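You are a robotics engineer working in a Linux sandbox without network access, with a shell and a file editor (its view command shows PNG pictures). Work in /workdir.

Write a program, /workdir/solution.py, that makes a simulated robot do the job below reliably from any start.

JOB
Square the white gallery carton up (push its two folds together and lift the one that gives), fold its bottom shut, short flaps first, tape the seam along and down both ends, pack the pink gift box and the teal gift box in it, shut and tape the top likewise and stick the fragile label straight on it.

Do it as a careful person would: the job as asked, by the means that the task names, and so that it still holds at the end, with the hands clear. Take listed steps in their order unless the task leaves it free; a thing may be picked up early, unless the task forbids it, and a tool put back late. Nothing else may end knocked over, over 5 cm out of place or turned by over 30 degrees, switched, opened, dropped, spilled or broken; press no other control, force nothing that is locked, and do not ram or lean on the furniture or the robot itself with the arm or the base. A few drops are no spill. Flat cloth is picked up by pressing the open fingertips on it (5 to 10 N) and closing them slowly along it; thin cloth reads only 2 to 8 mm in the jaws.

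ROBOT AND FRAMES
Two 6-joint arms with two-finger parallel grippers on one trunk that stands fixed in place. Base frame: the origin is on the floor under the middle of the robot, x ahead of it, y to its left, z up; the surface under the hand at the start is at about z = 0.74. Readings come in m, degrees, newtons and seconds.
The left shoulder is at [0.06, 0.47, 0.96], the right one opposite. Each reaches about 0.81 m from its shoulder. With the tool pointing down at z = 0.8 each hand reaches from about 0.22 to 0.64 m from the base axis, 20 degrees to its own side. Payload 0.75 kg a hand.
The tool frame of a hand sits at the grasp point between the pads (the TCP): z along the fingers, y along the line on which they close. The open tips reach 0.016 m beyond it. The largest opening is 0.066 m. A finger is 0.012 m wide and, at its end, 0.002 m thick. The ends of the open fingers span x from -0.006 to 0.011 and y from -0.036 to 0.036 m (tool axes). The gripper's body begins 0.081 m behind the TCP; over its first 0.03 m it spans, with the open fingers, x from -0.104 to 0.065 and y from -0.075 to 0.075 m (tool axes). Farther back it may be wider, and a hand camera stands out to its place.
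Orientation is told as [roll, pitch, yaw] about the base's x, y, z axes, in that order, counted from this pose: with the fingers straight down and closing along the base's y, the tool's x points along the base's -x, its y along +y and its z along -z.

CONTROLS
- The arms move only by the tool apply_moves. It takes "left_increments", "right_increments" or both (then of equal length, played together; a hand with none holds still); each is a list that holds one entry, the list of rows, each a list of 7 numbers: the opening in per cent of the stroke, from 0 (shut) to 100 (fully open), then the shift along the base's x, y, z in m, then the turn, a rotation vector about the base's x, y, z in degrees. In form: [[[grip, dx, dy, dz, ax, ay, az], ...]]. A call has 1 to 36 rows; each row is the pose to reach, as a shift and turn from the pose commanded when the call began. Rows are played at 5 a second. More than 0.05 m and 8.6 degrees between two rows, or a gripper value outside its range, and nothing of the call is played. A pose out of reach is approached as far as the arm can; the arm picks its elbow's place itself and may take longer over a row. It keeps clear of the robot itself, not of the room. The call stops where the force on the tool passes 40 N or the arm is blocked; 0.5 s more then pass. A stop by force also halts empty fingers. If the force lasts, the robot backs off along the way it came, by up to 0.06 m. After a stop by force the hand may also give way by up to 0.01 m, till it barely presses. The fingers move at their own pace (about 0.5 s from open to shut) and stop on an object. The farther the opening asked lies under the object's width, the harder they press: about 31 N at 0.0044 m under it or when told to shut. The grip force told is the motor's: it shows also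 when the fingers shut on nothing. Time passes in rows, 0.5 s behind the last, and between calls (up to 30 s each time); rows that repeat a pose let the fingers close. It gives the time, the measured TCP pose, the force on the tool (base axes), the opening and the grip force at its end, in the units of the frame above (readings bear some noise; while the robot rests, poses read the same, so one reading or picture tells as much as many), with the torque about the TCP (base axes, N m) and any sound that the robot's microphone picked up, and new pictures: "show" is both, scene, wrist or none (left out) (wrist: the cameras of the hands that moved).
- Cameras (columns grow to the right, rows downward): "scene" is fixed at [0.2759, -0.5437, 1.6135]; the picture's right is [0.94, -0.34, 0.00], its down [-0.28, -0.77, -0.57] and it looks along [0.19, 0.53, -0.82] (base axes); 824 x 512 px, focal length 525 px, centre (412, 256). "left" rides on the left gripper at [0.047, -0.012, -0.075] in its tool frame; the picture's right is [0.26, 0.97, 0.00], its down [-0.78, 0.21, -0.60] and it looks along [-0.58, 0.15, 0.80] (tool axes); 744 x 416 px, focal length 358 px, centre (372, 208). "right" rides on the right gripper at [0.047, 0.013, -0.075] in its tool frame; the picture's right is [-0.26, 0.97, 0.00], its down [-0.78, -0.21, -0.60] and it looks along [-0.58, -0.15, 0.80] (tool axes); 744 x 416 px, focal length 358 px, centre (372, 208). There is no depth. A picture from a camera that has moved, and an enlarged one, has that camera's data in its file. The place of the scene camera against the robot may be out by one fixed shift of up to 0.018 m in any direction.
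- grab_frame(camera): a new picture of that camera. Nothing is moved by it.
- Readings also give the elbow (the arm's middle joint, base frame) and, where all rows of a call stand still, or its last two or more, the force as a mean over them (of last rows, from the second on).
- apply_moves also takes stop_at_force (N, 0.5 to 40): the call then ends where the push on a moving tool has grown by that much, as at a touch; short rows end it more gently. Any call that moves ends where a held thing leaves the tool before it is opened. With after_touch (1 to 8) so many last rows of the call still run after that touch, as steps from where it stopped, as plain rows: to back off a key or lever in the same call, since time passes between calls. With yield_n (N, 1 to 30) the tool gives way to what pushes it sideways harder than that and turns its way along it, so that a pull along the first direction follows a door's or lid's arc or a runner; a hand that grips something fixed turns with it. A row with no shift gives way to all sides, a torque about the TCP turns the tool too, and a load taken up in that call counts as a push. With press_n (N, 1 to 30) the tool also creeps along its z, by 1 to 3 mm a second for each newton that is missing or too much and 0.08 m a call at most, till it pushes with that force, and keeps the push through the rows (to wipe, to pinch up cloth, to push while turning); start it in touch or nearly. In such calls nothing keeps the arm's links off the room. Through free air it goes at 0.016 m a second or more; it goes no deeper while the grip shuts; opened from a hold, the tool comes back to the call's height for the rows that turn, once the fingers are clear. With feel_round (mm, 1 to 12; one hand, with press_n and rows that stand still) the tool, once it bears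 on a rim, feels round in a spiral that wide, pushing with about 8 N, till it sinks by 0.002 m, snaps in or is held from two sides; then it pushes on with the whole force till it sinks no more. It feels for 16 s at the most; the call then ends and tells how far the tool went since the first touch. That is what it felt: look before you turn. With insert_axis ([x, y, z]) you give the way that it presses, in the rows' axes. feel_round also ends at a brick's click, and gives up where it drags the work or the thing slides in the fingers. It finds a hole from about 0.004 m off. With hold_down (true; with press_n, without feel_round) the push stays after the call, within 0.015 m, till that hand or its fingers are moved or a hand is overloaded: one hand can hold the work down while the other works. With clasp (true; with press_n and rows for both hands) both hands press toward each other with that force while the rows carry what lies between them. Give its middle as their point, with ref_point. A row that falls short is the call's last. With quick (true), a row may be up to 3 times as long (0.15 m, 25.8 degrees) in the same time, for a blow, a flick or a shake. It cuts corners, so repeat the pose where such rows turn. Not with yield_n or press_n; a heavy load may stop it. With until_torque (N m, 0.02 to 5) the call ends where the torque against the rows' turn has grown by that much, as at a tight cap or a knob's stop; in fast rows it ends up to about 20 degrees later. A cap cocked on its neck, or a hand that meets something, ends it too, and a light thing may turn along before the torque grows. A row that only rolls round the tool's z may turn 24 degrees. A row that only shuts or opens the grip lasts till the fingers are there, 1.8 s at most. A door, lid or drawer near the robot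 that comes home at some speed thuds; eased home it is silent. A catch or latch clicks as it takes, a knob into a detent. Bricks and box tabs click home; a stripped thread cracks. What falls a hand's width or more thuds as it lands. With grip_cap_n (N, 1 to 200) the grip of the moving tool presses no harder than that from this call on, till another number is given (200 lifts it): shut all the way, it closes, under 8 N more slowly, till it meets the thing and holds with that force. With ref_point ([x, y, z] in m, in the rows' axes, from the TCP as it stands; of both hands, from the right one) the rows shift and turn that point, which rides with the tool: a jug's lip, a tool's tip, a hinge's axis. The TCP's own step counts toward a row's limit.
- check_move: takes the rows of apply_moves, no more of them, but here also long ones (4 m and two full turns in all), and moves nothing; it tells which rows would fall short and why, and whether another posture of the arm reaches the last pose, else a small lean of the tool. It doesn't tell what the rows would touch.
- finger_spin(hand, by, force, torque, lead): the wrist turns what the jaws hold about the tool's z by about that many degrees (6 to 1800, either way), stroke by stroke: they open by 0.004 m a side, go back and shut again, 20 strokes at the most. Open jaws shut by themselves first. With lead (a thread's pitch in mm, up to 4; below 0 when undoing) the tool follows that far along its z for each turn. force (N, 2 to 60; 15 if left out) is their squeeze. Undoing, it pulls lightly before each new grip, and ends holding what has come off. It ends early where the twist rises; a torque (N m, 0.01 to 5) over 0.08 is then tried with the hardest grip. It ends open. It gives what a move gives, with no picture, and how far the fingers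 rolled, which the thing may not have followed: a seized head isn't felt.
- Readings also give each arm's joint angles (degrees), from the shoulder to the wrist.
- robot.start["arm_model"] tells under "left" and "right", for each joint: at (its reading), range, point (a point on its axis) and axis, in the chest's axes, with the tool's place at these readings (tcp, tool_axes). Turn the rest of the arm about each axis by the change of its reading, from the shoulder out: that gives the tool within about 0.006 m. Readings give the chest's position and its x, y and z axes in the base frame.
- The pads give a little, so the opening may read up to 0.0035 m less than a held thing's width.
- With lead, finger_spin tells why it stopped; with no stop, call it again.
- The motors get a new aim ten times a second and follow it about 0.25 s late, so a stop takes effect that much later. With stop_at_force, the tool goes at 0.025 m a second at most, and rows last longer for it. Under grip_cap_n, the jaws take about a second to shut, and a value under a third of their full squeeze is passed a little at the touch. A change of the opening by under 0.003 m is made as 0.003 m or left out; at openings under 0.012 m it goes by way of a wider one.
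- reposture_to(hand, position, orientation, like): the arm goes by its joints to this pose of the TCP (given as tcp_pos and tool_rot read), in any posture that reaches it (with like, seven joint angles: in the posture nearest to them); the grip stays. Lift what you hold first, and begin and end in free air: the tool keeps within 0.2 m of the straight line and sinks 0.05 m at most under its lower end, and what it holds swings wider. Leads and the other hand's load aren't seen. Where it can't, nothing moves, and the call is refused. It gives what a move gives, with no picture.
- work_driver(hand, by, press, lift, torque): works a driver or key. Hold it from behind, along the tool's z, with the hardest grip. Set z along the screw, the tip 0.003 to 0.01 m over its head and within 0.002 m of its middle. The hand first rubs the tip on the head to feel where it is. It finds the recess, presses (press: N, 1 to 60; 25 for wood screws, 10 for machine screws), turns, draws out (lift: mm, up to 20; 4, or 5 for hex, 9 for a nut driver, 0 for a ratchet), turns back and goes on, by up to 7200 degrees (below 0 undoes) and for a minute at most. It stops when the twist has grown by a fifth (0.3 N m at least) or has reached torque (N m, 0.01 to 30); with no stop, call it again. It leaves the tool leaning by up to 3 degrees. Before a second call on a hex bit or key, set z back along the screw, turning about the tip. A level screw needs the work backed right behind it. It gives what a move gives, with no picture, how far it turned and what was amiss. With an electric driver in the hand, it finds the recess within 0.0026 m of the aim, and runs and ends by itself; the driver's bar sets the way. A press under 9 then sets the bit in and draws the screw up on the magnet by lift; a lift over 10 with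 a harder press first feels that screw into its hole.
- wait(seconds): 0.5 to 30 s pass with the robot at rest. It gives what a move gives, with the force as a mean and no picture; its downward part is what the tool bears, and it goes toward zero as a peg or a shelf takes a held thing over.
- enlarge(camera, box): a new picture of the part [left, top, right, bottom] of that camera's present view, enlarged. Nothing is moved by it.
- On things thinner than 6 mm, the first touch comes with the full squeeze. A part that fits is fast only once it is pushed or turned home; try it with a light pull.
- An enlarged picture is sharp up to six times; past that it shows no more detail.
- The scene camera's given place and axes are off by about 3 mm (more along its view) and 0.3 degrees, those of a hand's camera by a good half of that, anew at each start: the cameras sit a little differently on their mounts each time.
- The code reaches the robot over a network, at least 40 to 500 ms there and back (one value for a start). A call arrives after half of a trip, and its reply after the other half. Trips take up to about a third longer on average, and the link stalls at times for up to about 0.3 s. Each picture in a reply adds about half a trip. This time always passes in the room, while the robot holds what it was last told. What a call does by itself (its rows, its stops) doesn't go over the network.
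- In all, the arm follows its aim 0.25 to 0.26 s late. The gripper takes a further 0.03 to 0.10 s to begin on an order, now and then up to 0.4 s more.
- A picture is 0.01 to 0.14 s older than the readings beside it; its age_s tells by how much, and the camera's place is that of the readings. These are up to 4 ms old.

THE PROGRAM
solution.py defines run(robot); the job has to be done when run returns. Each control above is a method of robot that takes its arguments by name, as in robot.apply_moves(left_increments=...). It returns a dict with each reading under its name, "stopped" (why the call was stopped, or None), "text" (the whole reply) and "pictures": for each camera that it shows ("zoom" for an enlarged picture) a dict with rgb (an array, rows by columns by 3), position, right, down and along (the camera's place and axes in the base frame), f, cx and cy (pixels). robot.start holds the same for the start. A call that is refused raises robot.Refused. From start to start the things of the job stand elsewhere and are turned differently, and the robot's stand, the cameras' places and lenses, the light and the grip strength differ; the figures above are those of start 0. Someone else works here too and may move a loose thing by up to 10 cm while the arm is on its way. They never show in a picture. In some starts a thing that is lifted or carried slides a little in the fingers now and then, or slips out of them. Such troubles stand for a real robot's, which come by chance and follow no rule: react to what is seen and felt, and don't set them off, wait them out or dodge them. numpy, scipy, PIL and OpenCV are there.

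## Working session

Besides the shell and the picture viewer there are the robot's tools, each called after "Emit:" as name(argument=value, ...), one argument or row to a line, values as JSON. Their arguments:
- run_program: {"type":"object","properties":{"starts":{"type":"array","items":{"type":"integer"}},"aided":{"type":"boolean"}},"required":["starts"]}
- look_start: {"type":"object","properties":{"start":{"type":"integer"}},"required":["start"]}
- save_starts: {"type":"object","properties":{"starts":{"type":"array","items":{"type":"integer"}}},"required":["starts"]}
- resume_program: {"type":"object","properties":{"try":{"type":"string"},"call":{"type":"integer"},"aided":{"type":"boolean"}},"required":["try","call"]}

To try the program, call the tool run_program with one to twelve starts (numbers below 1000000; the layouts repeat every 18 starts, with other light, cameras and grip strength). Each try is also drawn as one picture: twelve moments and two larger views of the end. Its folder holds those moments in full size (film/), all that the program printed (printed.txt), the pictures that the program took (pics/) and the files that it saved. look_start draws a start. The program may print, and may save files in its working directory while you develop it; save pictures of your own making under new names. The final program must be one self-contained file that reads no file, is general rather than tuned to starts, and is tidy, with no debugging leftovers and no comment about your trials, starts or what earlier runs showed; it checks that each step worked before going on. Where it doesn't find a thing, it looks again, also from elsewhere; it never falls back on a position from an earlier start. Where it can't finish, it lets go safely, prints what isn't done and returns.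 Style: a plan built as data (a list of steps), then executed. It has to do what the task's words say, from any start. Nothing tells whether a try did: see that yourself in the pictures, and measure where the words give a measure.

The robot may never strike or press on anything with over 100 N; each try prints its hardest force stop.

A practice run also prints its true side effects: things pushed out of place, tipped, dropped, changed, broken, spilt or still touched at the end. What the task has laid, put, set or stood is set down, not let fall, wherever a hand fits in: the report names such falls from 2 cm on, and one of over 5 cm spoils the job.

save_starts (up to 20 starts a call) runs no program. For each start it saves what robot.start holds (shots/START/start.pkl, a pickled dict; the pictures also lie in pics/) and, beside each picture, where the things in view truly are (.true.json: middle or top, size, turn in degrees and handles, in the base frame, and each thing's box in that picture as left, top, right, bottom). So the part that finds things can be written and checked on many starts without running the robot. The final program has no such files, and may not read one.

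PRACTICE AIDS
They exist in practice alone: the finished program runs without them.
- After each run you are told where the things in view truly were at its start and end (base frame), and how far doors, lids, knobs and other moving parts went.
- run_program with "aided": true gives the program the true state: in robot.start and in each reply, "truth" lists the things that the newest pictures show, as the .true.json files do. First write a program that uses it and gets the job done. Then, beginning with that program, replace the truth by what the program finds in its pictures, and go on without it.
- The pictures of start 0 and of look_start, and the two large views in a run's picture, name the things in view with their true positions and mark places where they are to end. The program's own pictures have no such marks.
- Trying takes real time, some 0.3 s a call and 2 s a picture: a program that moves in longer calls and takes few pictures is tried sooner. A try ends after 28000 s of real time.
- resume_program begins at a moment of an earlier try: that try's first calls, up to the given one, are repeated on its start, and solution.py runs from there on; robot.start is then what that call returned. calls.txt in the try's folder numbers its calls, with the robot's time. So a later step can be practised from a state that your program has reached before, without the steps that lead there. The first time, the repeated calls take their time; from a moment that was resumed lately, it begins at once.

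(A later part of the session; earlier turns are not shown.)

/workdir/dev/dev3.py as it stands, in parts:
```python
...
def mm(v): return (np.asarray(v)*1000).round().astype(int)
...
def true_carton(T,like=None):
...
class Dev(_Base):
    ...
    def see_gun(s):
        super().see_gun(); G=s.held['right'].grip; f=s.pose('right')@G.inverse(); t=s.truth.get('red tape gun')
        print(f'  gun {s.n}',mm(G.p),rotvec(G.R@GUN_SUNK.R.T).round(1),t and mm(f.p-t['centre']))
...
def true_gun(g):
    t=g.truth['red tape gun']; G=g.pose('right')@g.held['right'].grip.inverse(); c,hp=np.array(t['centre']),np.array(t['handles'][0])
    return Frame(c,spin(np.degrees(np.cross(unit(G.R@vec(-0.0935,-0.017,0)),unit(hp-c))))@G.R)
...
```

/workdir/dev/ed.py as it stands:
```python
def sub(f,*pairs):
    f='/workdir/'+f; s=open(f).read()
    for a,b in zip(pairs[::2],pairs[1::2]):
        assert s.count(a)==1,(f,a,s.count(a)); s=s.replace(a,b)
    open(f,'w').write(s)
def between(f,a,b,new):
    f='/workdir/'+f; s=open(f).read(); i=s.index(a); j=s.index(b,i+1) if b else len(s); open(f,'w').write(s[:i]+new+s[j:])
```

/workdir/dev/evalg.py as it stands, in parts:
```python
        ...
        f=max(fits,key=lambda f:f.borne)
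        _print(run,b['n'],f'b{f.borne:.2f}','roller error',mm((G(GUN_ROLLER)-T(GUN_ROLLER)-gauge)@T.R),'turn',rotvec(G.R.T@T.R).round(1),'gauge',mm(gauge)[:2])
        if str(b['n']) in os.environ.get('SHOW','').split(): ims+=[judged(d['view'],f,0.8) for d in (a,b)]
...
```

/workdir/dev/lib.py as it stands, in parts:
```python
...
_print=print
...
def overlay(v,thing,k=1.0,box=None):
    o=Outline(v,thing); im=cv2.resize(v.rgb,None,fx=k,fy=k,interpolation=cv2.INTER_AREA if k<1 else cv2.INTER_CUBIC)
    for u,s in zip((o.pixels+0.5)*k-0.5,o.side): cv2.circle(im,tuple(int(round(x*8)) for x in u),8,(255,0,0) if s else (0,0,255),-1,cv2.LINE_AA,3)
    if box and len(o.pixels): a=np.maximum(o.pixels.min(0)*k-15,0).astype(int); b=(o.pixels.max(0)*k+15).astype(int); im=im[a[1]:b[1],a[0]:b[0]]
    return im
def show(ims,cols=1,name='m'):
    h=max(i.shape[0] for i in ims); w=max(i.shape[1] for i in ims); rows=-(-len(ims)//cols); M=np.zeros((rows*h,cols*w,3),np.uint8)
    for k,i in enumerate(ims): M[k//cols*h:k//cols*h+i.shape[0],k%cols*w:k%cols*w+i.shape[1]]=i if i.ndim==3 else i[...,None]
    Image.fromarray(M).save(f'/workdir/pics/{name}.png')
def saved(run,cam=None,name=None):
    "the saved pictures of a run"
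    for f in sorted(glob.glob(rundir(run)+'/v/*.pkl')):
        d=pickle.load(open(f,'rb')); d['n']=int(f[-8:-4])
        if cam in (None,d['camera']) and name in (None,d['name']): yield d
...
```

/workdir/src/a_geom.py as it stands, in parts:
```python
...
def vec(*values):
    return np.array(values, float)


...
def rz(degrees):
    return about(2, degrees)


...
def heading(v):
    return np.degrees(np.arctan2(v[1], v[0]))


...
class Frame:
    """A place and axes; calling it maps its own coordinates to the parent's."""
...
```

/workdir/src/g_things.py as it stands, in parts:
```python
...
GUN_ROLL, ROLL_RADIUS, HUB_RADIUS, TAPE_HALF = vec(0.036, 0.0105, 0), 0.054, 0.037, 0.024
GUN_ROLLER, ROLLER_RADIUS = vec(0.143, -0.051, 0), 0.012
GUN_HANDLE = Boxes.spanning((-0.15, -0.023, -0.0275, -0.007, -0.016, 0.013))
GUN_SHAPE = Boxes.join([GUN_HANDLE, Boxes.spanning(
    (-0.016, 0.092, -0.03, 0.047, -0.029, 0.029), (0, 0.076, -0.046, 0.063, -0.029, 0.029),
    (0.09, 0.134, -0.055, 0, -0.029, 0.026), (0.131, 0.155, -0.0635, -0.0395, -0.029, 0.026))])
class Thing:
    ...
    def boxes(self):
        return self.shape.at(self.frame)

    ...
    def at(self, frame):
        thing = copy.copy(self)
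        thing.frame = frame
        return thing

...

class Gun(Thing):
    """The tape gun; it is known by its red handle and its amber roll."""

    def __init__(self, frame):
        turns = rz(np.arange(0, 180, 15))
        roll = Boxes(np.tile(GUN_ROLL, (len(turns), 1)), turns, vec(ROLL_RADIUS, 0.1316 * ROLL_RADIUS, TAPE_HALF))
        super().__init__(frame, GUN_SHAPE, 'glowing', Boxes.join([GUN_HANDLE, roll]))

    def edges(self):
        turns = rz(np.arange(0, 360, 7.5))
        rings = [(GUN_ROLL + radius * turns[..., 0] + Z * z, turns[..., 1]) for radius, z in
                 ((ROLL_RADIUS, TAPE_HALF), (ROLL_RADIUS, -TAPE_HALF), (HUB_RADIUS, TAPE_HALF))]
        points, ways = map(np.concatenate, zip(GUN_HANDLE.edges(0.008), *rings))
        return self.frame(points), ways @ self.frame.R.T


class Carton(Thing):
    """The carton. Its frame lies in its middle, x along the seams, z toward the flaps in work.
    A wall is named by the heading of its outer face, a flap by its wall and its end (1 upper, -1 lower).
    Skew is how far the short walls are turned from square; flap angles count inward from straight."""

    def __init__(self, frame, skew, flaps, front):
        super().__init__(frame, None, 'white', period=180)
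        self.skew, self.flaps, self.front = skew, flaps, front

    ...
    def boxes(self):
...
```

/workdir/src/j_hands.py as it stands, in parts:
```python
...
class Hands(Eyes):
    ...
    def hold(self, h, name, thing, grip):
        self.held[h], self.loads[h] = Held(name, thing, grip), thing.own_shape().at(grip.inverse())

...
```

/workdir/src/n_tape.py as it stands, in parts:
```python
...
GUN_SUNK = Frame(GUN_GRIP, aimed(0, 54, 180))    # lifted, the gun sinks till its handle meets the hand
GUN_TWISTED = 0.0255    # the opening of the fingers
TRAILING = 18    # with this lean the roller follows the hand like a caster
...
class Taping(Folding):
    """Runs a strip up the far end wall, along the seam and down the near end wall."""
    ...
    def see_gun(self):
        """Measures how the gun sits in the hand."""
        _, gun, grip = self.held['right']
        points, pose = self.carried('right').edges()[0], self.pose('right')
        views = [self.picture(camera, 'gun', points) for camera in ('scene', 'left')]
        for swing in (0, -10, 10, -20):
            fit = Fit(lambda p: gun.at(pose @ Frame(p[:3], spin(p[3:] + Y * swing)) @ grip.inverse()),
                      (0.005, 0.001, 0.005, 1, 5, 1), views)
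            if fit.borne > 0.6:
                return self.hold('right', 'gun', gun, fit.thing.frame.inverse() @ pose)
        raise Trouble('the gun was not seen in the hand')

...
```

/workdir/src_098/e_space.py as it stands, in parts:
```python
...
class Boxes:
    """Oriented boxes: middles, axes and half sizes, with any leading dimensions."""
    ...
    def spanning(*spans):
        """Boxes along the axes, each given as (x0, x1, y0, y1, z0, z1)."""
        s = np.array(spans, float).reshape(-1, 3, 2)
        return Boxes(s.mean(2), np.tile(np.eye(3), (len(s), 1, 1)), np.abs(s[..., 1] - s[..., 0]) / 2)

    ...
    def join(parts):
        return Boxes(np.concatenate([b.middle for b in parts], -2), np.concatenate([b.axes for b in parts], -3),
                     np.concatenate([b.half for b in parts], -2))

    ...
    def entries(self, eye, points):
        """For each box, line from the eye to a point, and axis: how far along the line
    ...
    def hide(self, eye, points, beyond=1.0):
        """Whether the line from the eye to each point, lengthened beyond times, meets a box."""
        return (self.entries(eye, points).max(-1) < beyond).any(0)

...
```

```bash
cd /workdir; SHOW="281 267" python3 dev/evalg.py 104_start4 102_start2 102_start0 102_start1 103_start3; cat dev/lib.py | head -70
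```

```text
104_start4 261 b0.73 roller error [ 2 -3  2] turn [-0.2  1.   1.3] gauge [-3  0]
104_start4 281 b0.96 roller error [-2 -6  1] turn [ 0.  -0.2  2.6] gauge [-3  0]
104_start4 314 b0.73 roller error [2 0 0] turn [ 0.1 -0.7  1. ] gauge [-3  0]
104_start4 369 b0.75 roller error [ 2 -3  1] turn [-0.1  0.8  1.2] gauge [-3  0]
104_start4 389 b0.97 roller error [-2 -7 -1] turn [ 0.1 -0.7  2.8] gauge [-3  0]
    the gun was not seen in the hand
102_start2 75 b0.14 roller error [-222 -150  315] turn [-8.1 44.5 -1.8] gauge [-4  1]
102_start2 254 b0.70 roller error [ 3 -1  7] turn [-0.1  0.8  0. ] gauge [-3  1]
    the gun was not seen in the hand
102_start2 267 b0.43 roller error [-10  -2  -6] turn [ 0.2 -1.   0.7] gauge [-3  1]
    the gun was not seen in the hand
102_start2 315 b0.53 roller error [-22  -4  19] turn [-0.8  4.6  1.3] gauge [-3  0]
    the gun was not seen in the hand
102_start0 66 b0.00 roller error [-251  150  259] turn [ -5.5  30.3 -39.1] gauge [-1 -1]
102_start0 249 b0.74 roller error [5 3 2] turn [-0.1  0.3 -0.9] gauge [-2 -2]
102_start0 262 b0.86 roller error [ 1 -6 -3] turn [ 0.2 -1.4  1.7] gauge [-1 -2]
102_start0 283 b0.86 roller error [ 2 -1  0] turn [-0.   0.2  0.8] gauge [-2 -2]
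102_start0 335 b0.69 roller error [6 8 0] turn [ 0.  -0.1 -2.3] gauge [-1 -1]
102_start0 348 b0.86 roller error [ 3 -6 -2] turn [ 0.2 -0.9  1.5] gauge [-1 -1]
102_start0 654 b0.77 roller error [2 0 3] turn [-0.   0.1  0.5] gauge [-1  0]
102_start0 667 b0.88 roller error [ 1 -5 -1] turn [ 0.2 -1.1  1.6] gauge [-1  0]
102_start0 689 b0.91 roller error [ 1 -4  0] turn [ 0.1 -0.3  1.5] gauge [-1  0]
    the gun was not seen in the hand
102_start1 57 b0.00 roller error [-320  250  251] turn [ -4.9  26.7 -42.3] gauge [-3  0]
102_start1 259 b0.70 roller error [2 1 1] turn [ 0.  -0.1 -0.5] gauge [-3 -1]
102_start1 271 b0.96 roller error [ 2 -6 -1] turn [ 0.1 -0.8  1.5] gauge [-3 -1]
102_start1 292 b0.89 roller error [ 2 -1  1] turn [ 0.  -0.1  0.4] gauge [-4 -2]
102_start1 576 b0.82 roller error [-3 -4  5] turn [-0.2  0.8  1.2] gauge [-3 -1]
102_start1 589 b0.97 roller error [ 2 -4 -1] turn [ 0.2 -0.9  0.9] gauge [-3 -1]
102_start1 611 b0.86 roller error [ 1 -3  2] turn [ 0.  -0.1  1.1] gauge [-3 -1]
103_start3 241 b0.65 roller error [ 3  1 -1] turn [ 0.1 -0.4  0.1] gauge [-1 -6]
103_start3 261 b0.92 roller error [ 2 -8 -5] turn [ 0.2 -1.3  2.1] gauge [-1 -6]
103_start3 293 b0.76 roller error [-2 -9 -4] turn [ 0.  -0.   1.9] gauge [-1 -6]
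"loads the sources for offline use"
import glob,pickle,builtins,json,sys,os,time
for _f in sorted(glob.glob('/workdir/src/[a-y]_*.py')): exec(compile(open(_f).read(),_f,'exec'))
_print=print
if os.path.exists('/workdir/dev/dev3.py'): exec(open('/workdir/dev/dev3.py').read()); print=_print
np.set_printoptions(suppress=True,linewidth=200)
def rundir(run): return glob.glob(f'/workdir/runs/{run}'+('' if '_' in str(run) else '*'))[0]
def state(run,n): return pickle.load(open(rundir(run)+f'/st/{n}.pkl','rb'))
from PIL import Image
def loadpic(path):
    p=json.load(open(path[:-4]+'.json')); p['rgb']=np.array(Image.open(path).convert('RGB')); return p
def shot_truth(s):
    T={}
    for x in sorted(glob.glob(f'/workdir/shots/{s}/pics/*.true.json')):
        d=json.load(open(x))
        for t in (d if isinstance(d,list) else d.get('things',d)): T[t['name'].replace('white gallery ','')]=t
    return T
def plan_view(v,F,xr,yr,res=0.0005,grid=0.02):
    xs=np.arange(xr[0],xr[1],res); ys=np.arange(yr[1],yr[0],-res); P=F(np.stack([*np.meshgrid(xs,ys),np.zeros((len(ys),len(xs)))],-1))
    im=cv2.remap(v.rgb,v.project(P).astype(np.float32),None,cv2.INTER_LINEAR)
    if grid:
        for x in np.arange(np.ceil(xr[0]/grid),xr[1]/grid)*grid:
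            u=int(round((x-xr[0])/res)); im[::3,min(u,len(xs)-1)]=(0,255,255); cv2.putText(im,f'{x*1000:.0f}',(u+1,10),0,0.35,(0,0,255))
        for y in np.arange(np.ceil(yr[0]/grid),yr[1]/grid)*grid:
            u=int(round((yr[1]-y)/res)); im[min(u,len(ys)-1),::3]=(0,255,255); cv2.putText(im,f'{y*1000:.0f}',(1,u-2),0,0.35,(0,0,255))
    return im
def overlay(v,thing,k=1.0,box=None):
    o=Outline(v,thing); im=cv2.resize(v.rgb,None,fx=k,fy=k,interpolation=cv2.INTER_AREA if k<1 else cv2.INTER_CUBIC)
    for u,s in zip((o.pixels+0.5)*k-0.5,o.side): cv2.circle(im,tuple(int(round(x*8)) for x in u),8,(255,0,0) if s else (0,0,255),-1,cv2.LINE_AA,3)
    if box and len(o.pixels): a=np.maximum(o.pixels.min(0)*k-15,0).astype(int); b=(o.pixels.max(0)*k+15).astype(int); im=im[a[1]:b[1],a[0]:b[0]]
    return im
def show(ims,cols=1,name='m'):
    h=max(i.shape[0] for i in ims); w=max(i.shape[1] for i in ims); rows=-(-len(ims)//cols); M=np.zeros((rows*h,cols*w,3),np.uint8)
    for k,i in enumerate(ims): M[k//cols*h:k//cols*h+i.shape[0],k%cols*w:k%cols*w+i.shape[1]]=i if i.ndim==3 else i[...,None]
    Image.fromarray(M).save(f'/workdir/pics/{name}.png')
def saved(run,cam=None,name=None):
    "the saved pictures of a run"
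    for f in sorted(glob.glob(rundir(run)+'/v/*.pkl')):
        d=pickle.load(open(f,'rb')); d['n']=int(f[-8:-4])
        if cam in (None,d['camera']) and name in (None,d['name']): yield d
def judged(v,f,k=1.0):
    "a fit's outline: green borne, red not, blue inner edges"
    im=cv2.resize(v.rgb,None,fx=k,fy=k,interpolation=cv2.INTER_AREA if k<1 else cv2.INTER_CUBIC)
    for o in f.outlines:
        if o.view is v:
            for u,s,b in zip((o.pixels+.5)*k-.5,o.side,o.borne): cv2.circle(im,tuple(int(x) for x in u),2 if s else 1,((0,255,0) if b else (255,0,0)) if s else (0,0,255),-1)
    return im
```

View /workdir/pics/m.png

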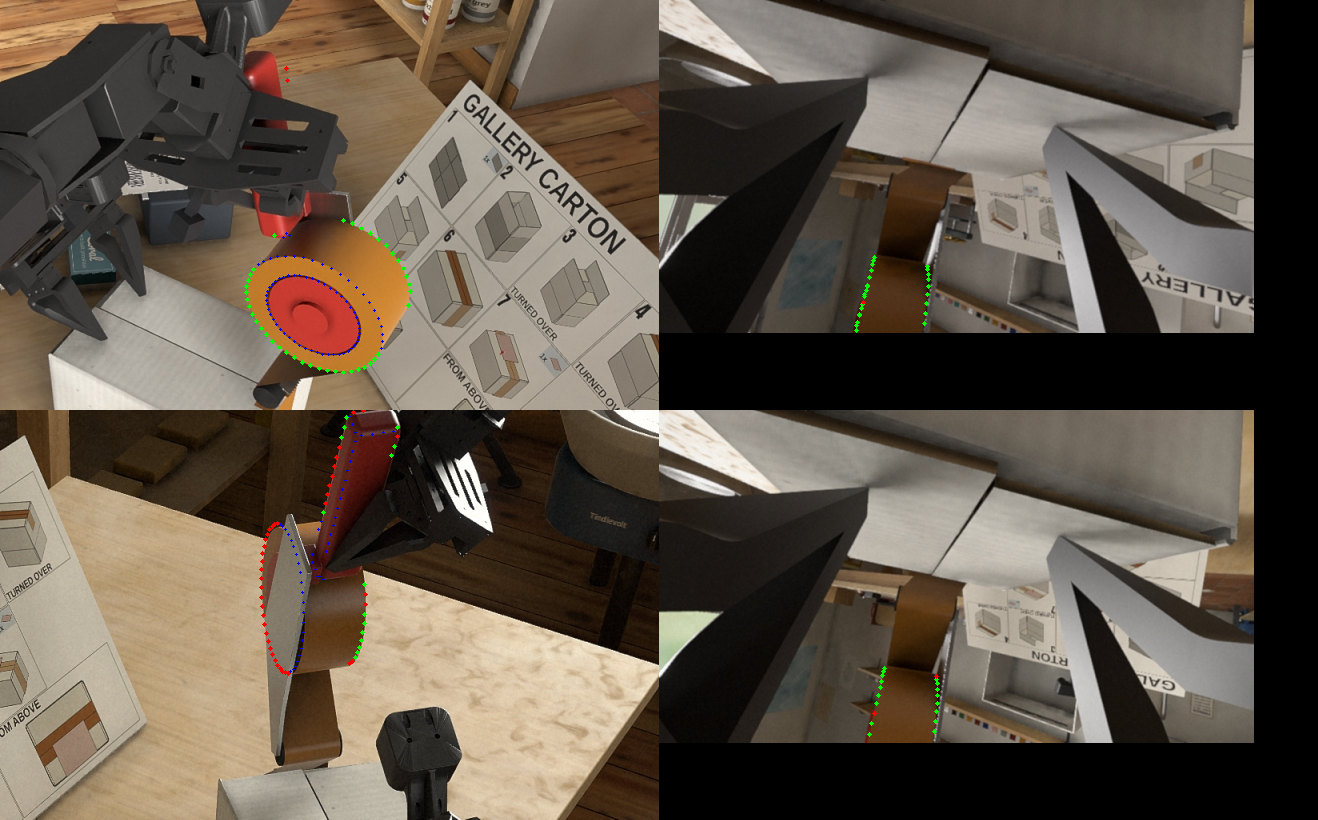

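```bash
cd /workdir; sed -n 1,60p src/e_space.py; cat dev/ed.py; grep -n "def true_gun" -A8 dev/dev3.py
```

```text
# -------------------------------------------------------------- free space


class Boxes:
    """Oriented boxes: middles, axes and half sizes, with any leading dimensions."""

    def __init__(self, middle, axes, half):
        self.middle, self.axes, self.half = middle, axes, np.broadcast_to(half, middle.shape)

    @staticmethod
    def spanning(*spans):
        """Boxes along the axes, each given as (x0, x1, y0, y1, z0, z1)."""
        s = np.array(spans, float).reshape(-1, 3, 2)
        return Boxes(s.mean(2), np.tile(np.eye(3), (len(s), 1, 1)), np.abs(s[..., 1] - s[..., 0]) / 2)

    @staticmethod
    def join(parts):
        return Boxes(np.concatenate([b.middle for b in parts], -2), np.concatenate([b.axes for b in parts], -3),
                     np.concatenate([b.half for b in parts], -2))

    def carried(self, p, R):
        """The boxes, moved by one pose or by many."""
        return Boxes(p[..., None, :] + self.middle @ np.swapaxes(R, -1, -2), R[..., None, :, :] @ self.axes, self.half)

    def at(self, frame):
        return self.carried(frame.p, frame.R)

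    def grown(self, margin):
        return Boxes(self.middle, self.axes, self.half + margin)

    def lowest(self):
        return (self.middle[:, 2] - (np.abs(self.axes[:, 2]) * self.half).sum(1)).min()

    def edges(self, spacing):
        """Points along all but the shortest edges, and the edges' directions."""
        points, ways = [], []
        for middle, axes, half in zip(self.middle, self.axes, self.half):
            for axis in np.nonzero(half > 0.004)[0]:
                n = int(np.ceil(2 * half[axis] / spacing - 0.01))
                signs = np.stack(np.meshgrid((2 * np.arange(n) + 1) / n - 1, (-1, 1), (-1, 1)), -1).reshape(-1, 3)
                points.append(middle + (np.roll(signs, axis, 1) * half) @ axes.T)
                ways.append(np.tile(axes[:, axis], (4 * n, 1)))
        return np.concatenate(points), np.concatenate(ways)

    def entries(self, eye, points):
        """For each box, line from the eye to a point, and axis: how far along the line
        it comes between the box's faces; infinite where it misses the box."""
        start = np.einsum('kj,kji->ki', eye - self.middle, self.axes)[:, None]
        way = (points - eye) @ self.axes + 1e-12
        a, b = (-self.half[:, None] - start) / way, (self.half[:, None] - start) / way
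        near, far = np.minimum(a, b), np.maximum(a, b).min(-1, keepdims=True)
        return np.where((near.max(-1, keepdims=True) < far) & (far > 0), near, np.inf)

    def hide(self, eye, points, beyond=1.0):
        """Whether the line from the eye to each point, lengthened beyond times, meets a box."""
        return (self.entries(eye, points).max(-1) < beyond).any(0)

    def gaps(self, other, most=0.05):
        """For each of many poses of these boxes, their least separation from the others, capped."""
        shape = self.middle.shape[:1] + other.middle.shape[-2:]
def sub(f,*pairs):
    f='/workdir/'+f; s=open(f).read()
    for a,b in zip(pairs[::2],pairs[1::2]):
        assert s.count(a)==1,(f,a,s.count(a)); s=s.replace(a,b)
    open(f,'w').write(s)
def between(f,a,b,new):
    f='/workdir/'+f; s=open(f).read(); i=s.index(a); j=s.index(b,i+1) if b else len(s); open(f,'w').write(s[:i]+new+s[j:])
150:def true_gun(g):
151-    t=g.truth['red tape gun']; G=g.pose('right')@g.held['right'].grip.inverse(); c,hp=np.array(t['centre']),np.array(t['handles'][0])
152-    return Frame(c,spin(np.degrees(np.cross(unit(G.R@vec(-0.0935,-0.017,0)),unit(hp-c))))@G.R)
153-def gun_state(g,F,tag=''):
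154-    G=true_gun(g); grip=g.held['right'].grip; N=g.pose('right')@grip.inverse(); D=true_carton(g.truth,g.things['carton'])
155-    print(f' {g.n} {tag} carton',mm(F.local(D.frame.p)),'roller',mm(F.local(G(GUN_ROLLER))),'read',mm(F.local(N(GUN_ROLLER))),'turn',rotvec(N.R.T@G.R).round(1),'eff',(g.effort('right',grip.local(GUN_ROLLER))@F.R).round(1),'w',g.width('right'))
```

```bash
cd /workdir; cat > /tmp/e1.py <<'EOF'
exec(open('/workdir/dev/ed.py').read())
between('src/g_things.py','class Gun(Thing):','class Carton(Thing):','''def disc(middle, radius, half):
    """A cylinder along z, made of boxes."""
    turns = rz(np.arange(0, 180, 15))
    return Boxes(np.tile(middle, (len(turns), 1)), turns, vec(radius, 0.1316 * radius, half))


def ring(middle, radius, step):
    """Points round a circle about z, and its directions there."""
    turns = rz(np.arange(0, 360, step))
    return middle + radius * turns[..., 0], turns[..., 1]


def strip(a, b, width, z0, z1):
    """A box on the left of the line from a to b, between two heights."""
    a, b = vec(*a, 0), vec(*b, 0)
    return Boxes.spanning((0, np.linalg.norm(b - a), 0, width, z0, z1)).at(Frame(a, rz(heading(b - a))))


class Gun(Thing):
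    """The tape gun; it is known by its red handle and its amber tape, which the grey side plate may hide."""
    band = strip((0.125, -0.039), (0.085, 0.033), 0.0003, -TAPE_HALF, TAPE_HALF)
    bright = Boxes.join([GUN_HANDLE, disc(GUN_ROLL, ROLL_RADIUS, TAPE_HALF), band])
    dull = Boxes.join([disc(GUN_ROLLER, ROLLER_RADIUS, 0.026), strip((0.072, 0.028), (-0.035, 0.028), 0.056, -0.03, -0.027),
                       strip((0.15, -0.042), (0.072, 0.028), 0.015, -0.03, -0.027),
                       strip((0, -0.0335), (0.12, -0.052), 0.035, -0.03, -0.027)])

    def __init__(self, frame):
        super().__init__(frame, GUN_SHAPE, 'glowing', Boxes.join([self.bright, self.dull]))

    def coloured_toward(self, eye, points):
        bright, dull = (part.at(self.frame).entries(eye, points).max(-1).min(0) for part in (self.bright, self.dull))
        return bright < dull

    def edges(self):
        rings = [ring(GUN_ROLL + Z * TAPE_HALF, HUB_RADIUS, 7.5)] + [
            ring(middle + Z * side * half, radius, step) for side in (-1, 1) for middle, radius, half, step in
            ((GUN_ROLL, ROLL_RADIUS, TAPE_HALF, 7.5), (GUN_ROLLER, ROLLER_RADIUS, 0.026, 15))]
        points, ways = map(np.concatenate, zip(GUN_HANDLE.edges(0.008), self.band.edges(0.008), *rings))
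        return self.frame(points), ways @ self.frame.R.T


''')
EOF
python3 /tmp/e1.py; cat > /tmp/v1.py <<'EOF'
exec(open('/workdir/dev/lib.py').read())
ims=[]
for run,ns in (('102_start0',(262,283)),('102_start2',(254,267)),('102_start1',(292,)),('103_start3',(241,))):
    D=[d for d in saved(run,None,'gun') if 'gun' not in d['things'] and 'red tape gun' in d['truth']]
    for a,b in zip(D[::2],D[1::2]):
        if b['n'] not in ns: continue
        g=Dev.__new__(Dev); g.held={}; g.loads={}; gun=Gun(Frame(Z*0)); g.hold('right','gun',gun,GUN_SUNK); g.truth=b['truth']; g.n=b['n']
        pose=a['pose']['right']; g.pose=g.aim=lambda h:pose; g.picture=lambda c,*x:{'scene':a,'left':b}[c]['view']
        try: Taping.see_gun(g)
        except Trouble as t: _print(t)
        T=true_gun(g); gauge=(a['things']['carton'].frame.p-true_carton(a['truth']).frame.p)*vec(1,1,0)
        ims.append(overlay(a['view'],gun.at(T+gauge),1.0))
show(ims,2)
EOF
python3 /tmp/v1.py
```

```text
(no output)
```

View /workdir/pics/m.png

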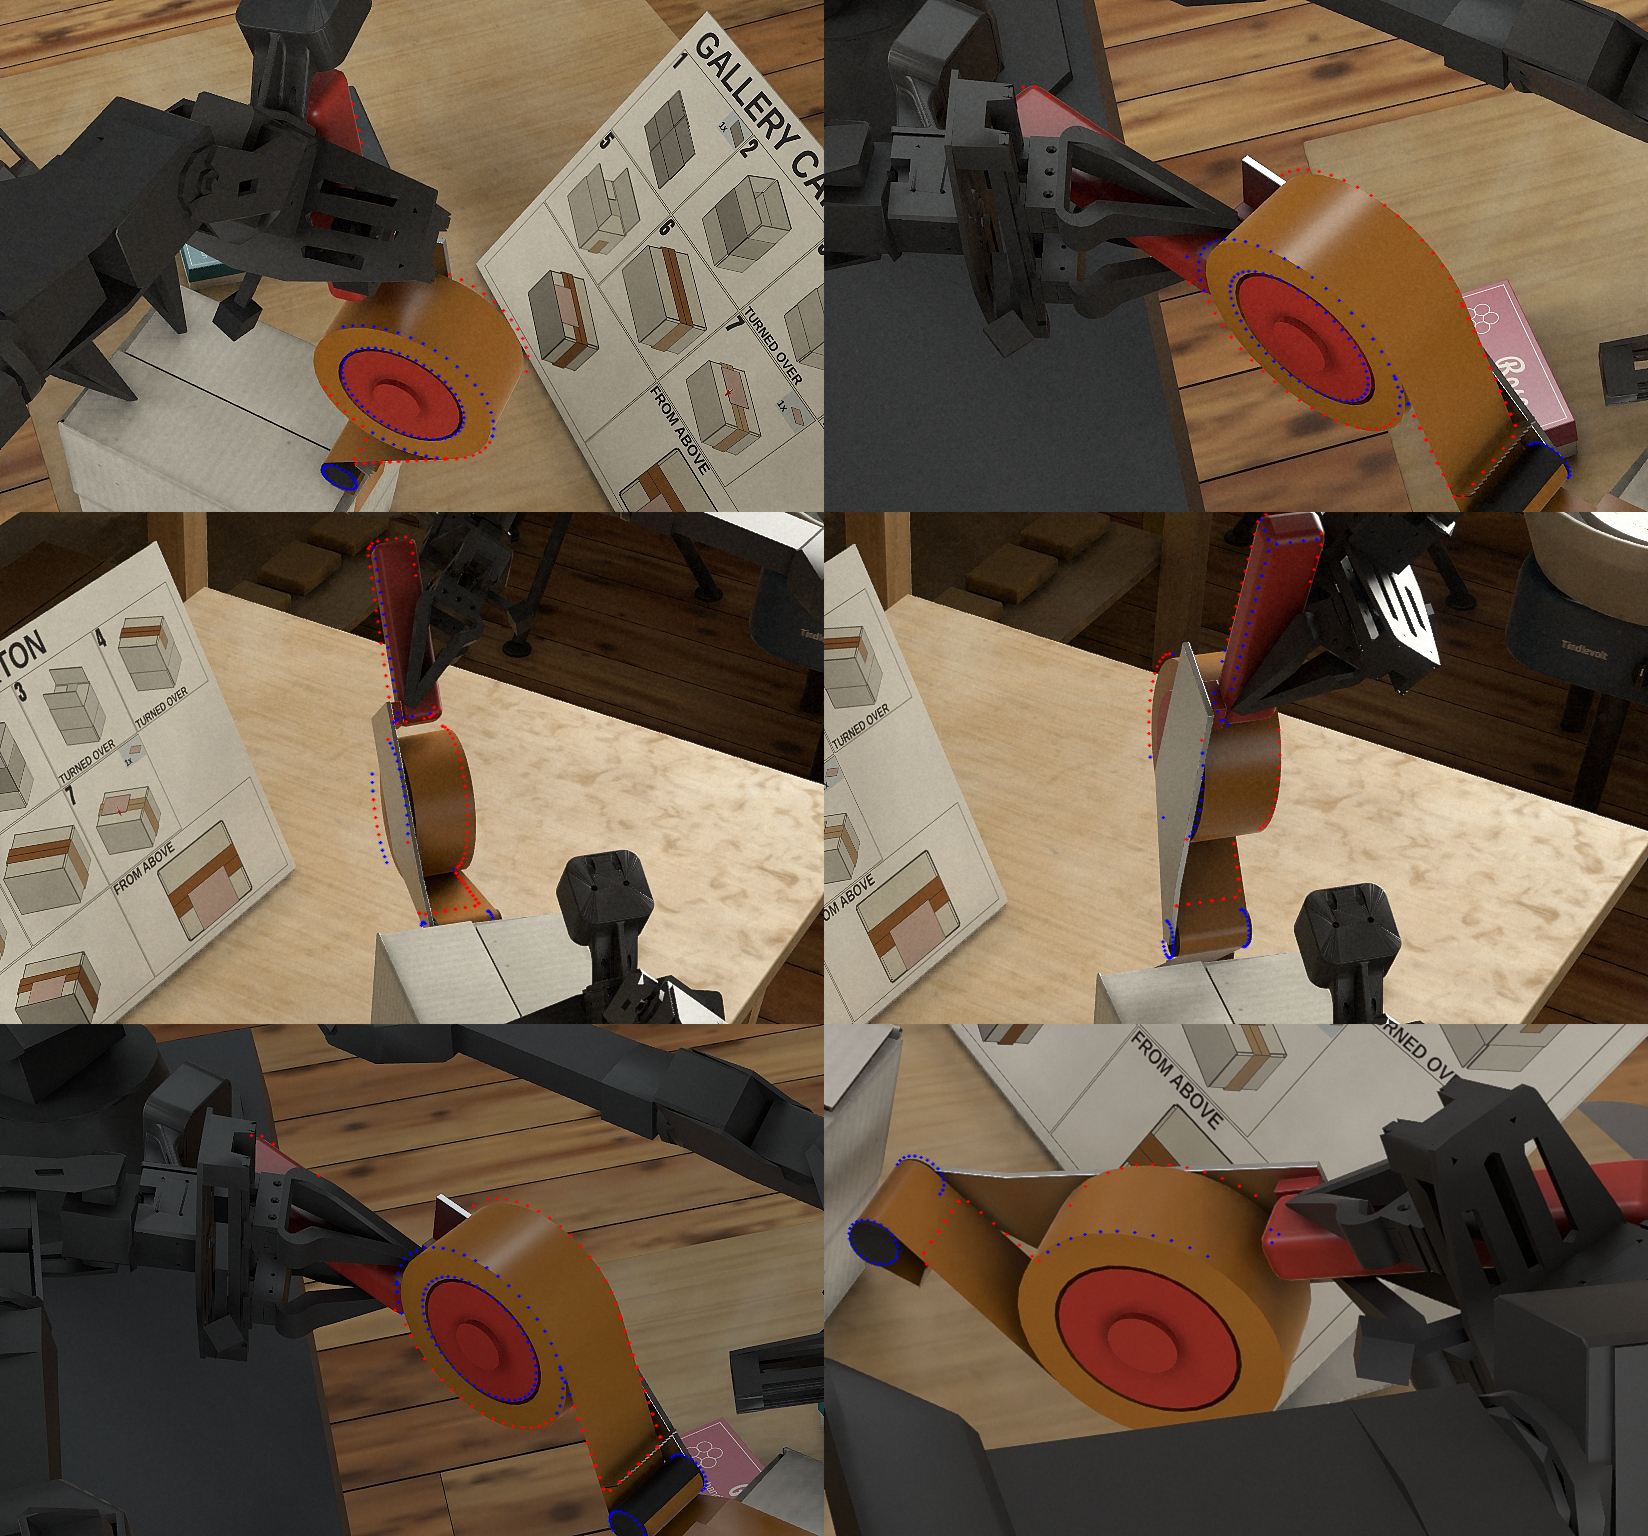

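```bash
cd /workdir; cat > /tmp/e1.py <<'EOF'
exec(open('/workdir/dev/ed.py').read())
sub('src/g_things.py','''        points, ways = map(np.concatenate, zip(GUN_HANDLE.edges(0.008), self.band.edges(0.008), *rings))
''','''        points, ways = self.band.edges(0.006)
        lengthwise = np.abs(ways[:, 2]) < 0.5
        points, ways = map(np.concatenate, zip(GUN_HANDLE.edges(0.008), (points[lengthwise], ways[lengthwise]), *rings))
''')
sub('src/n_tape.py','(0.005, 0.001, 0.005, 1, 5, 1)','GUN_PLAY',"GUN_TWISTED = ","GUN_PLAY = 0.005, 0.002, 0.005, 2.5, 5, 2.5    # how far it may shift and turn in the fingers\nGUN_TWISTED = ")
sub('dev/evalg.py',"for a,b in zip(D[::2],D[1::2]):\n","for a,b in zip(D[::2],D[1::2]):\n        if b['n']<150: continue\n")
EOF
python3 /tmp/e1.py; SHOW="281 267 315 293" python3 dev/evalg.py 104_start4 102_start2 102_start0 102_start1 103_start3 102_start13
```

```text
104_start4 261 b0.86 roller error [ 2 -4  2] turn [-0.1  0.8  1.3] gauge [-3  0]
104_start4 281 b0.92 roller error [-1 -7  0] turn [-0.   0.3  2.5] gauge [-3  0]
104_start4 314 b0.81 roller error [ 0 -7  0] turn [-0.   0.1  2.9] gauge [-3  0]
104_start4 369 b0.86 roller error [ 2 -4  1] turn [-0.1  0.6  1.4] gauge [-3  0]
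104_start4 389 b0.92 roller error [-1 -8 -1] turn [ 0.1 -0.3  3. ] gauge [-3  0]
102_start2 254 b0.82 roller error [ 2 -4  6] turn [-0.1  0.7  0.9] gauge [-3  1]
102_start2 267 b0.87 roller error [1 2 2] turn [-0.1  0.3 -0.6] gauge [-3  1]
    the gun was not seen in the hand
102_start2 315 b0.52 roller error [-22  -4  19] turn [-0.8  4.6  1.3] gauge [-3  0]
102_start0 249 b0.85 roller error [3 0 2] turn [-0.   0.3  1. ] gauge [-2 -2]
102_start0 262 b0.99 roller error [ 1 -4  0] turn [ 0.  -0.2  0.9] gauge [-1 -2]
102_start0 283 b0.94 roller error [-2 -9 -3] turn [ 0.1 -0.3  2.4] gauge [-2 -2]
102_start0 335 b0.84 roller error [3 3 0] turn [ 0.1 -0.3  0.4] gauge [-1 -1]
102_start0 348 b0.99 roller error [ 2 -4  0] turn [ 0.  -0.2  0.9] gauge [-1 -1]
102_start0 654 b0.89 roller error [ 1 -1  3] turn [-0.1  0.3  1.1] gauge [-1  0]
102_start0 667 b0.99 roller error [ 0 -3  1] turn [ 0.  -0.2  0.8] gauge [-1  0]
102_start0 689 b0.95 roller error [ 0 -8 -2] turn [ 0.1 -0.6  2.3] gauge [-1  0]
102_start1 259 b0.82 roller error [ 0 -2  1] turn [ 0.1 -0.3  0.6] gauge [-3 -1]
102_start1 271 b0.93 roller error [ 1 -3  1] turn [ 0.1 -0.3  0.7] gauge [-3 -1]
102_start1 292 b0.94 roller error [-1 -7 -2] turn [ 0.  -0.3  2.1] gauge [-4 -2]
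102_start1 576 b0.83 roller error [-4 -2  6] turn [-0.2  1.2  0.8] gauge [-3 -1]
102_start1 589 b0.96 roller error [ 1 -2  0] turn [ 0.1 -0.5  0.4] gauge [-3 -1]
102_start1 611 b0.92 roller error [-1 -8  0] turn [ 0.  -0.2  2.2] gauge [-3 -1]
103_start3 241 b0.62 roller error [ 2  2 -1] turn [ 0.1 -0.5 -0.3] gauge [-1 -6]
103_start3 261 b0.86 roller error [ 3 -7 -2] turn [-0.1  0.4  1.4] gauge [-1 -6]
103_start3 293 b0.68 roller error [ -4 -11  -6] turn [ 0.  -0.2  2.1] gauge [-1 -6]
102_start13 307 b0.75 roller error [ 3  2 -3] turn [-0.   0.2 -0.6] gauge [0 2]
102_start13 320 b0.82 roller error [ 3 -5 -3] turn [ 0.1 -0.7  0.8] gauge [0 2]
102_start13 342 b0.91 roller error [-2 -8 -1] turn [ 0.  -0.1  2.2] gauge [0 2]
102_start13 625 b0.75 roller error [-1 -1 -1] turn [-0.1  0.4  0. ] gauge [0 4]
102_start13 638 b0.83 roller error [ 4 -6  0] turn [-0.1  0.6  1.1] gauge [0 4]
102_start13 662 b0.95 roller error [-1 -8 -2] turn [ 0.1 -0.6  1.5] gauge [0 4]
```

View /workdir/pics/m.png

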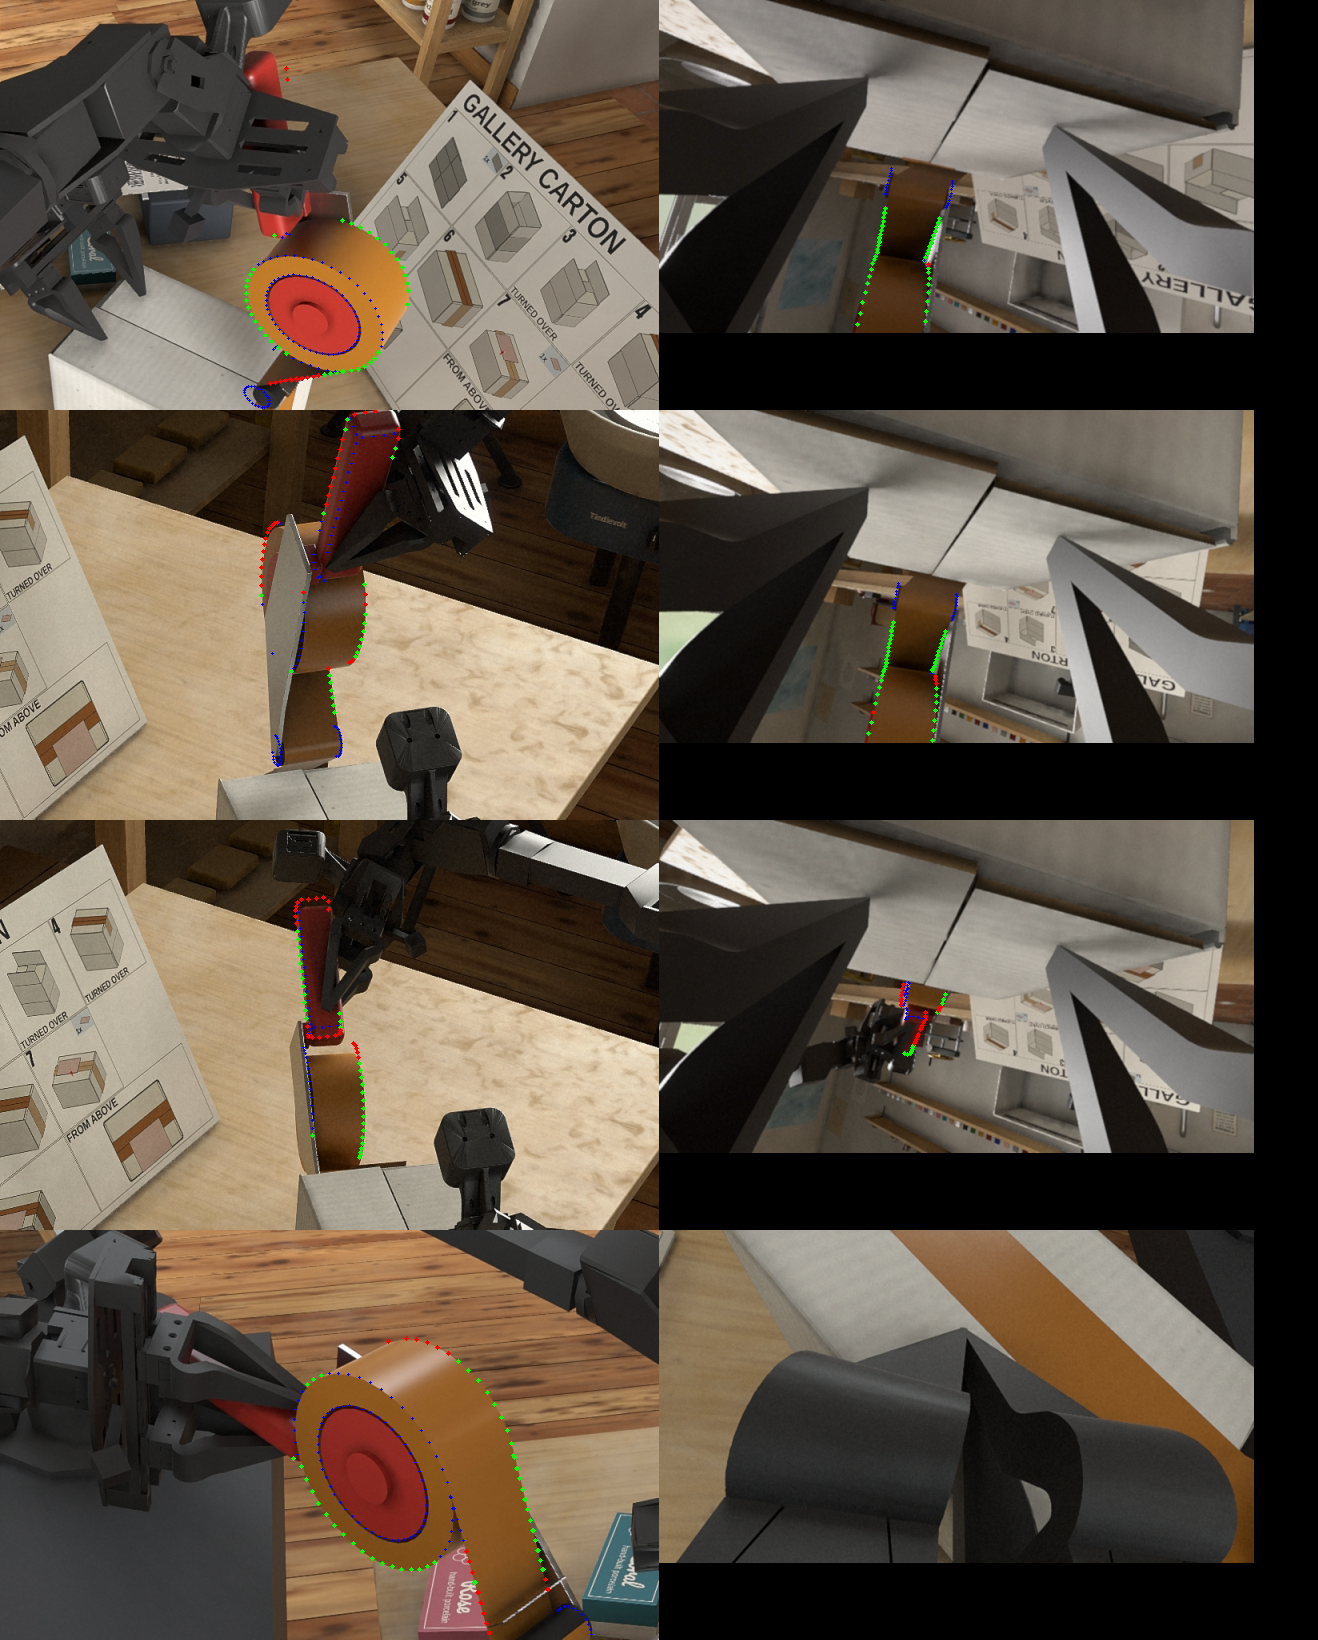

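```bash
cd /workdir; cat >> dev/evalg.py <<'EOF'
E=np.array(E); _print('mean',E.mean(0).round(1),'rms',np.sqrt((E**2).mean(0)).round(1),'max',np.abs(E).max(0))
EOF
python3 - <<'EOF'
exec(open('/workdir/dev/ed.py').read())
sub('dev/evalg.py',"ims=[]\n","ims=[]; E=[]\nexec(os.environ.get('SET',''))\n","        _print(run,b['n'],","        if f.borne>0.6: E.append(mm((G(GUN_ROLLER)-T(GUN_ROLLER)-gauge)@T.R))\n        if not os.environ.get('Q'): _print(run,b['n'],")
sub('src/g_things.py','(GUN_ROLLER, ROLLER_RADIUS, 0.026, 15)','(GUN_ROLLER, ROLLER_RADIUS, 0.026, 6)','self.band.edges(0.006)','self.band.edges(0.004)')
EOF
R="104_start4 102_start2 102_start0 102_start1 103_start3 102_start13"
(Q=1 python3 dev/evalg.py $R; Q=1 SET="GUN_PLAY=0.005,0.004,0.005,2,5,2" python3 dev/evalg.py $R ) & (Q=1 SET="GUN_PLAY=0.005,0.006,0.005,2,5,1.5" python3 dev/evalg.py $R >/tmp/o2;  SET="GUN_PLAY=0.005,0.004,0.005,1,5,3" python3 dev/evalg.py $R >>/tmp/o2); wait; cat /tmp/o2
```

```text
    the gun was not seen in the hand
mean [ 0.2 -3.5  0.1] rms [2.3 5.1 2.5] max [ 5 11  6]
    the gun was not seen in the hand
mean [-0.1 -3.6 -0.1] rms [2.3 5.6 2.7] max [ 5 11  7]
mean [-0.1 -3.4  0. ] rms [2.4 5.7 3.1] max [ 6 11  7]
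104_start4 261 b0.89 roller error [ 2 -4  1] turn [-0.1  0.7  1.2] gauge [-3  0]
104_start4 281 b0.90 roller error [-1  0  0] turn [ 0.2 -0.9  0.1] gauge [-3  0]
104_start4 314 b0.86 roller error [ 1 -7 -1] turn [-0.1  0.6  2. ] gauge [-3  0]
104_start4 369 b0.89 roller error [ 2 -4  0] turn [-0.1  0.4  1.2] gauge [-3  0]
104_start4 389 b0.93 roller error [-1 -1 -1] turn [ 0.2 -1.3  0.3] gauge [-3  0]
102_start2 254 b0.84 roller error [ 1 -4  6] turn [-0.1  0.7  1.2] gauge [-3  1]
102_start2 267 b0.90 roller error [2 2 2] turn [-0.1  0.3 -0.2] gauge [-3  1]
    the gun was not seen in the hand
102_start2 315 b0.54 roller error [-22  -4  19] turn [-0.8  4.6  1.3] gauge [-3  0]
102_start0 249 b0.88 roller error [3 0 2] turn [-0.1  0.3  1.1] gauge [-2 -2]
102_start0 262 b0.99 roller error [ 1 -3 -1] turn [ 0.  -0.1  0.6] gauge [-1 -2]
102_start0 283 b0.96 roller error [ -2 -10  -4] turn [ 0.  -0.1  1.6] gauge [-2 -2]
102_start0 335 b0.85 roller error [3 3 0] turn [ 0.  -0.2  0.6] gauge [-1 -1]
102_start0 348 b0.99 roller error [ 2 -4  0] turn [ 0.  -0.2  0.7] gauge [-1 -1]
102_start0 654 b0.89 roller error [ 1 -1  3] turn [-0.1  0.3  1.1] gauge [-1  0]
102_start0 667 b0.99 roller error [ 1 -2  1] turn [ 0.  -0.1  0.5] gauge [-1  0]
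102_start0 689 b0.96 roller error [ 0 -9 -3] turn [ 0.1 -0.4  1.9] gauge [-1  0]
102_start1 259 b0.82 roller error [-1  0  1] turn [ 0.1 -0.3  0.1] gauge [-3 -1]
102_start1 271 b0.93 roller error [ 0 -2  1] turn [ 0.1 -0.4  0.8] gauge [-3 -1]
102_start1 292 b0.94 roller error [ 0 -6 -2] turn [-0.   0.1  1. ] gauge [-4 -2]
102_start1 576 b0.84 roller error [-5 -2  6] turn [-0.2  1.2  0.8] gauge [-3 -1]
102_start1 589 b0.95 roller error [ 0 -1  1] turn [ 0.1 -0.5  0.3] gauge [-3 -1]
102_start1 611 b0.93 roller error [-2 -9 -1] turn [ 0.1 -0.3  2.1] gauge [-3 -1]
103_start3 241 b0.74 roller error [0 1 1] turn [-0.1  0.7 -0. ] gauge [-1 -6]
103_start3 261 b0.93 roller error [ 3 -6 -2] turn [-0.   0.3  0.8] gauge [-1 -6]
103_start3 293 b0.71 roller error [ -4 -11  -7] turn [ 0.  -0.2  1.8] gauge [-1 -6]
102_start13 307 b0.83 roller error [-2  3  1] turn [-0.2  1.1  0.4] gauge [0 2]
102_start13 320 b0.82 roller error [ 3 -5 -3] turn [ 0.1 -0.5  0.3] gauge [0 2]
102_start13 342 b0.95 roller error [-1 -8 -1] turn [-0.   0.1  1.6] gauge [0 2]
102_start13 625 b0.76 roller error [-5  3 -1] turn [-0.1  0.3  0. ] gauge [0 4]
102_start13 638 b0.81 roller error [ 5 -5  0] turn [-0.2  1.1  0.4] gauge [0 4]
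102_start13 662 b0.96 roller error [ -3 -10  -4] turn [ 0.2 -0.8  1.6] gauge [0 4]
mean [ 0.1 -3.4 -0.2] rms [2.4 5.3 2.6] max [ 5 11  7]
```

```bash
cd /workdir; grep -n "roller" runs/103_start3/printed.txt | cut -c1-150 | head -40; grep -n "roller" runs/104_start4/printed.txt | cut -c1-150 | head -16; sed -n 155,185p dev/dev3.py; grep -n "^LID" src/*.py
```

```text
    print(f' {g.n} {tag} carton',mm(F.local(D.frame.p)),'roller',mm(F.local(G(GUN_ROLLER))),'read',mm(F.local(N(GUN_ROLLER))),'turn',rotvec(N.R.T@G.R).round(1),'eff',(g.effort('right',grip.local(GUN_ROLLER))@F.R).round(1),'w',g.width('right'))
src/l_turn.py:7:LID = 0.053    # the outside of the shut flaps, above the carton's middle
```

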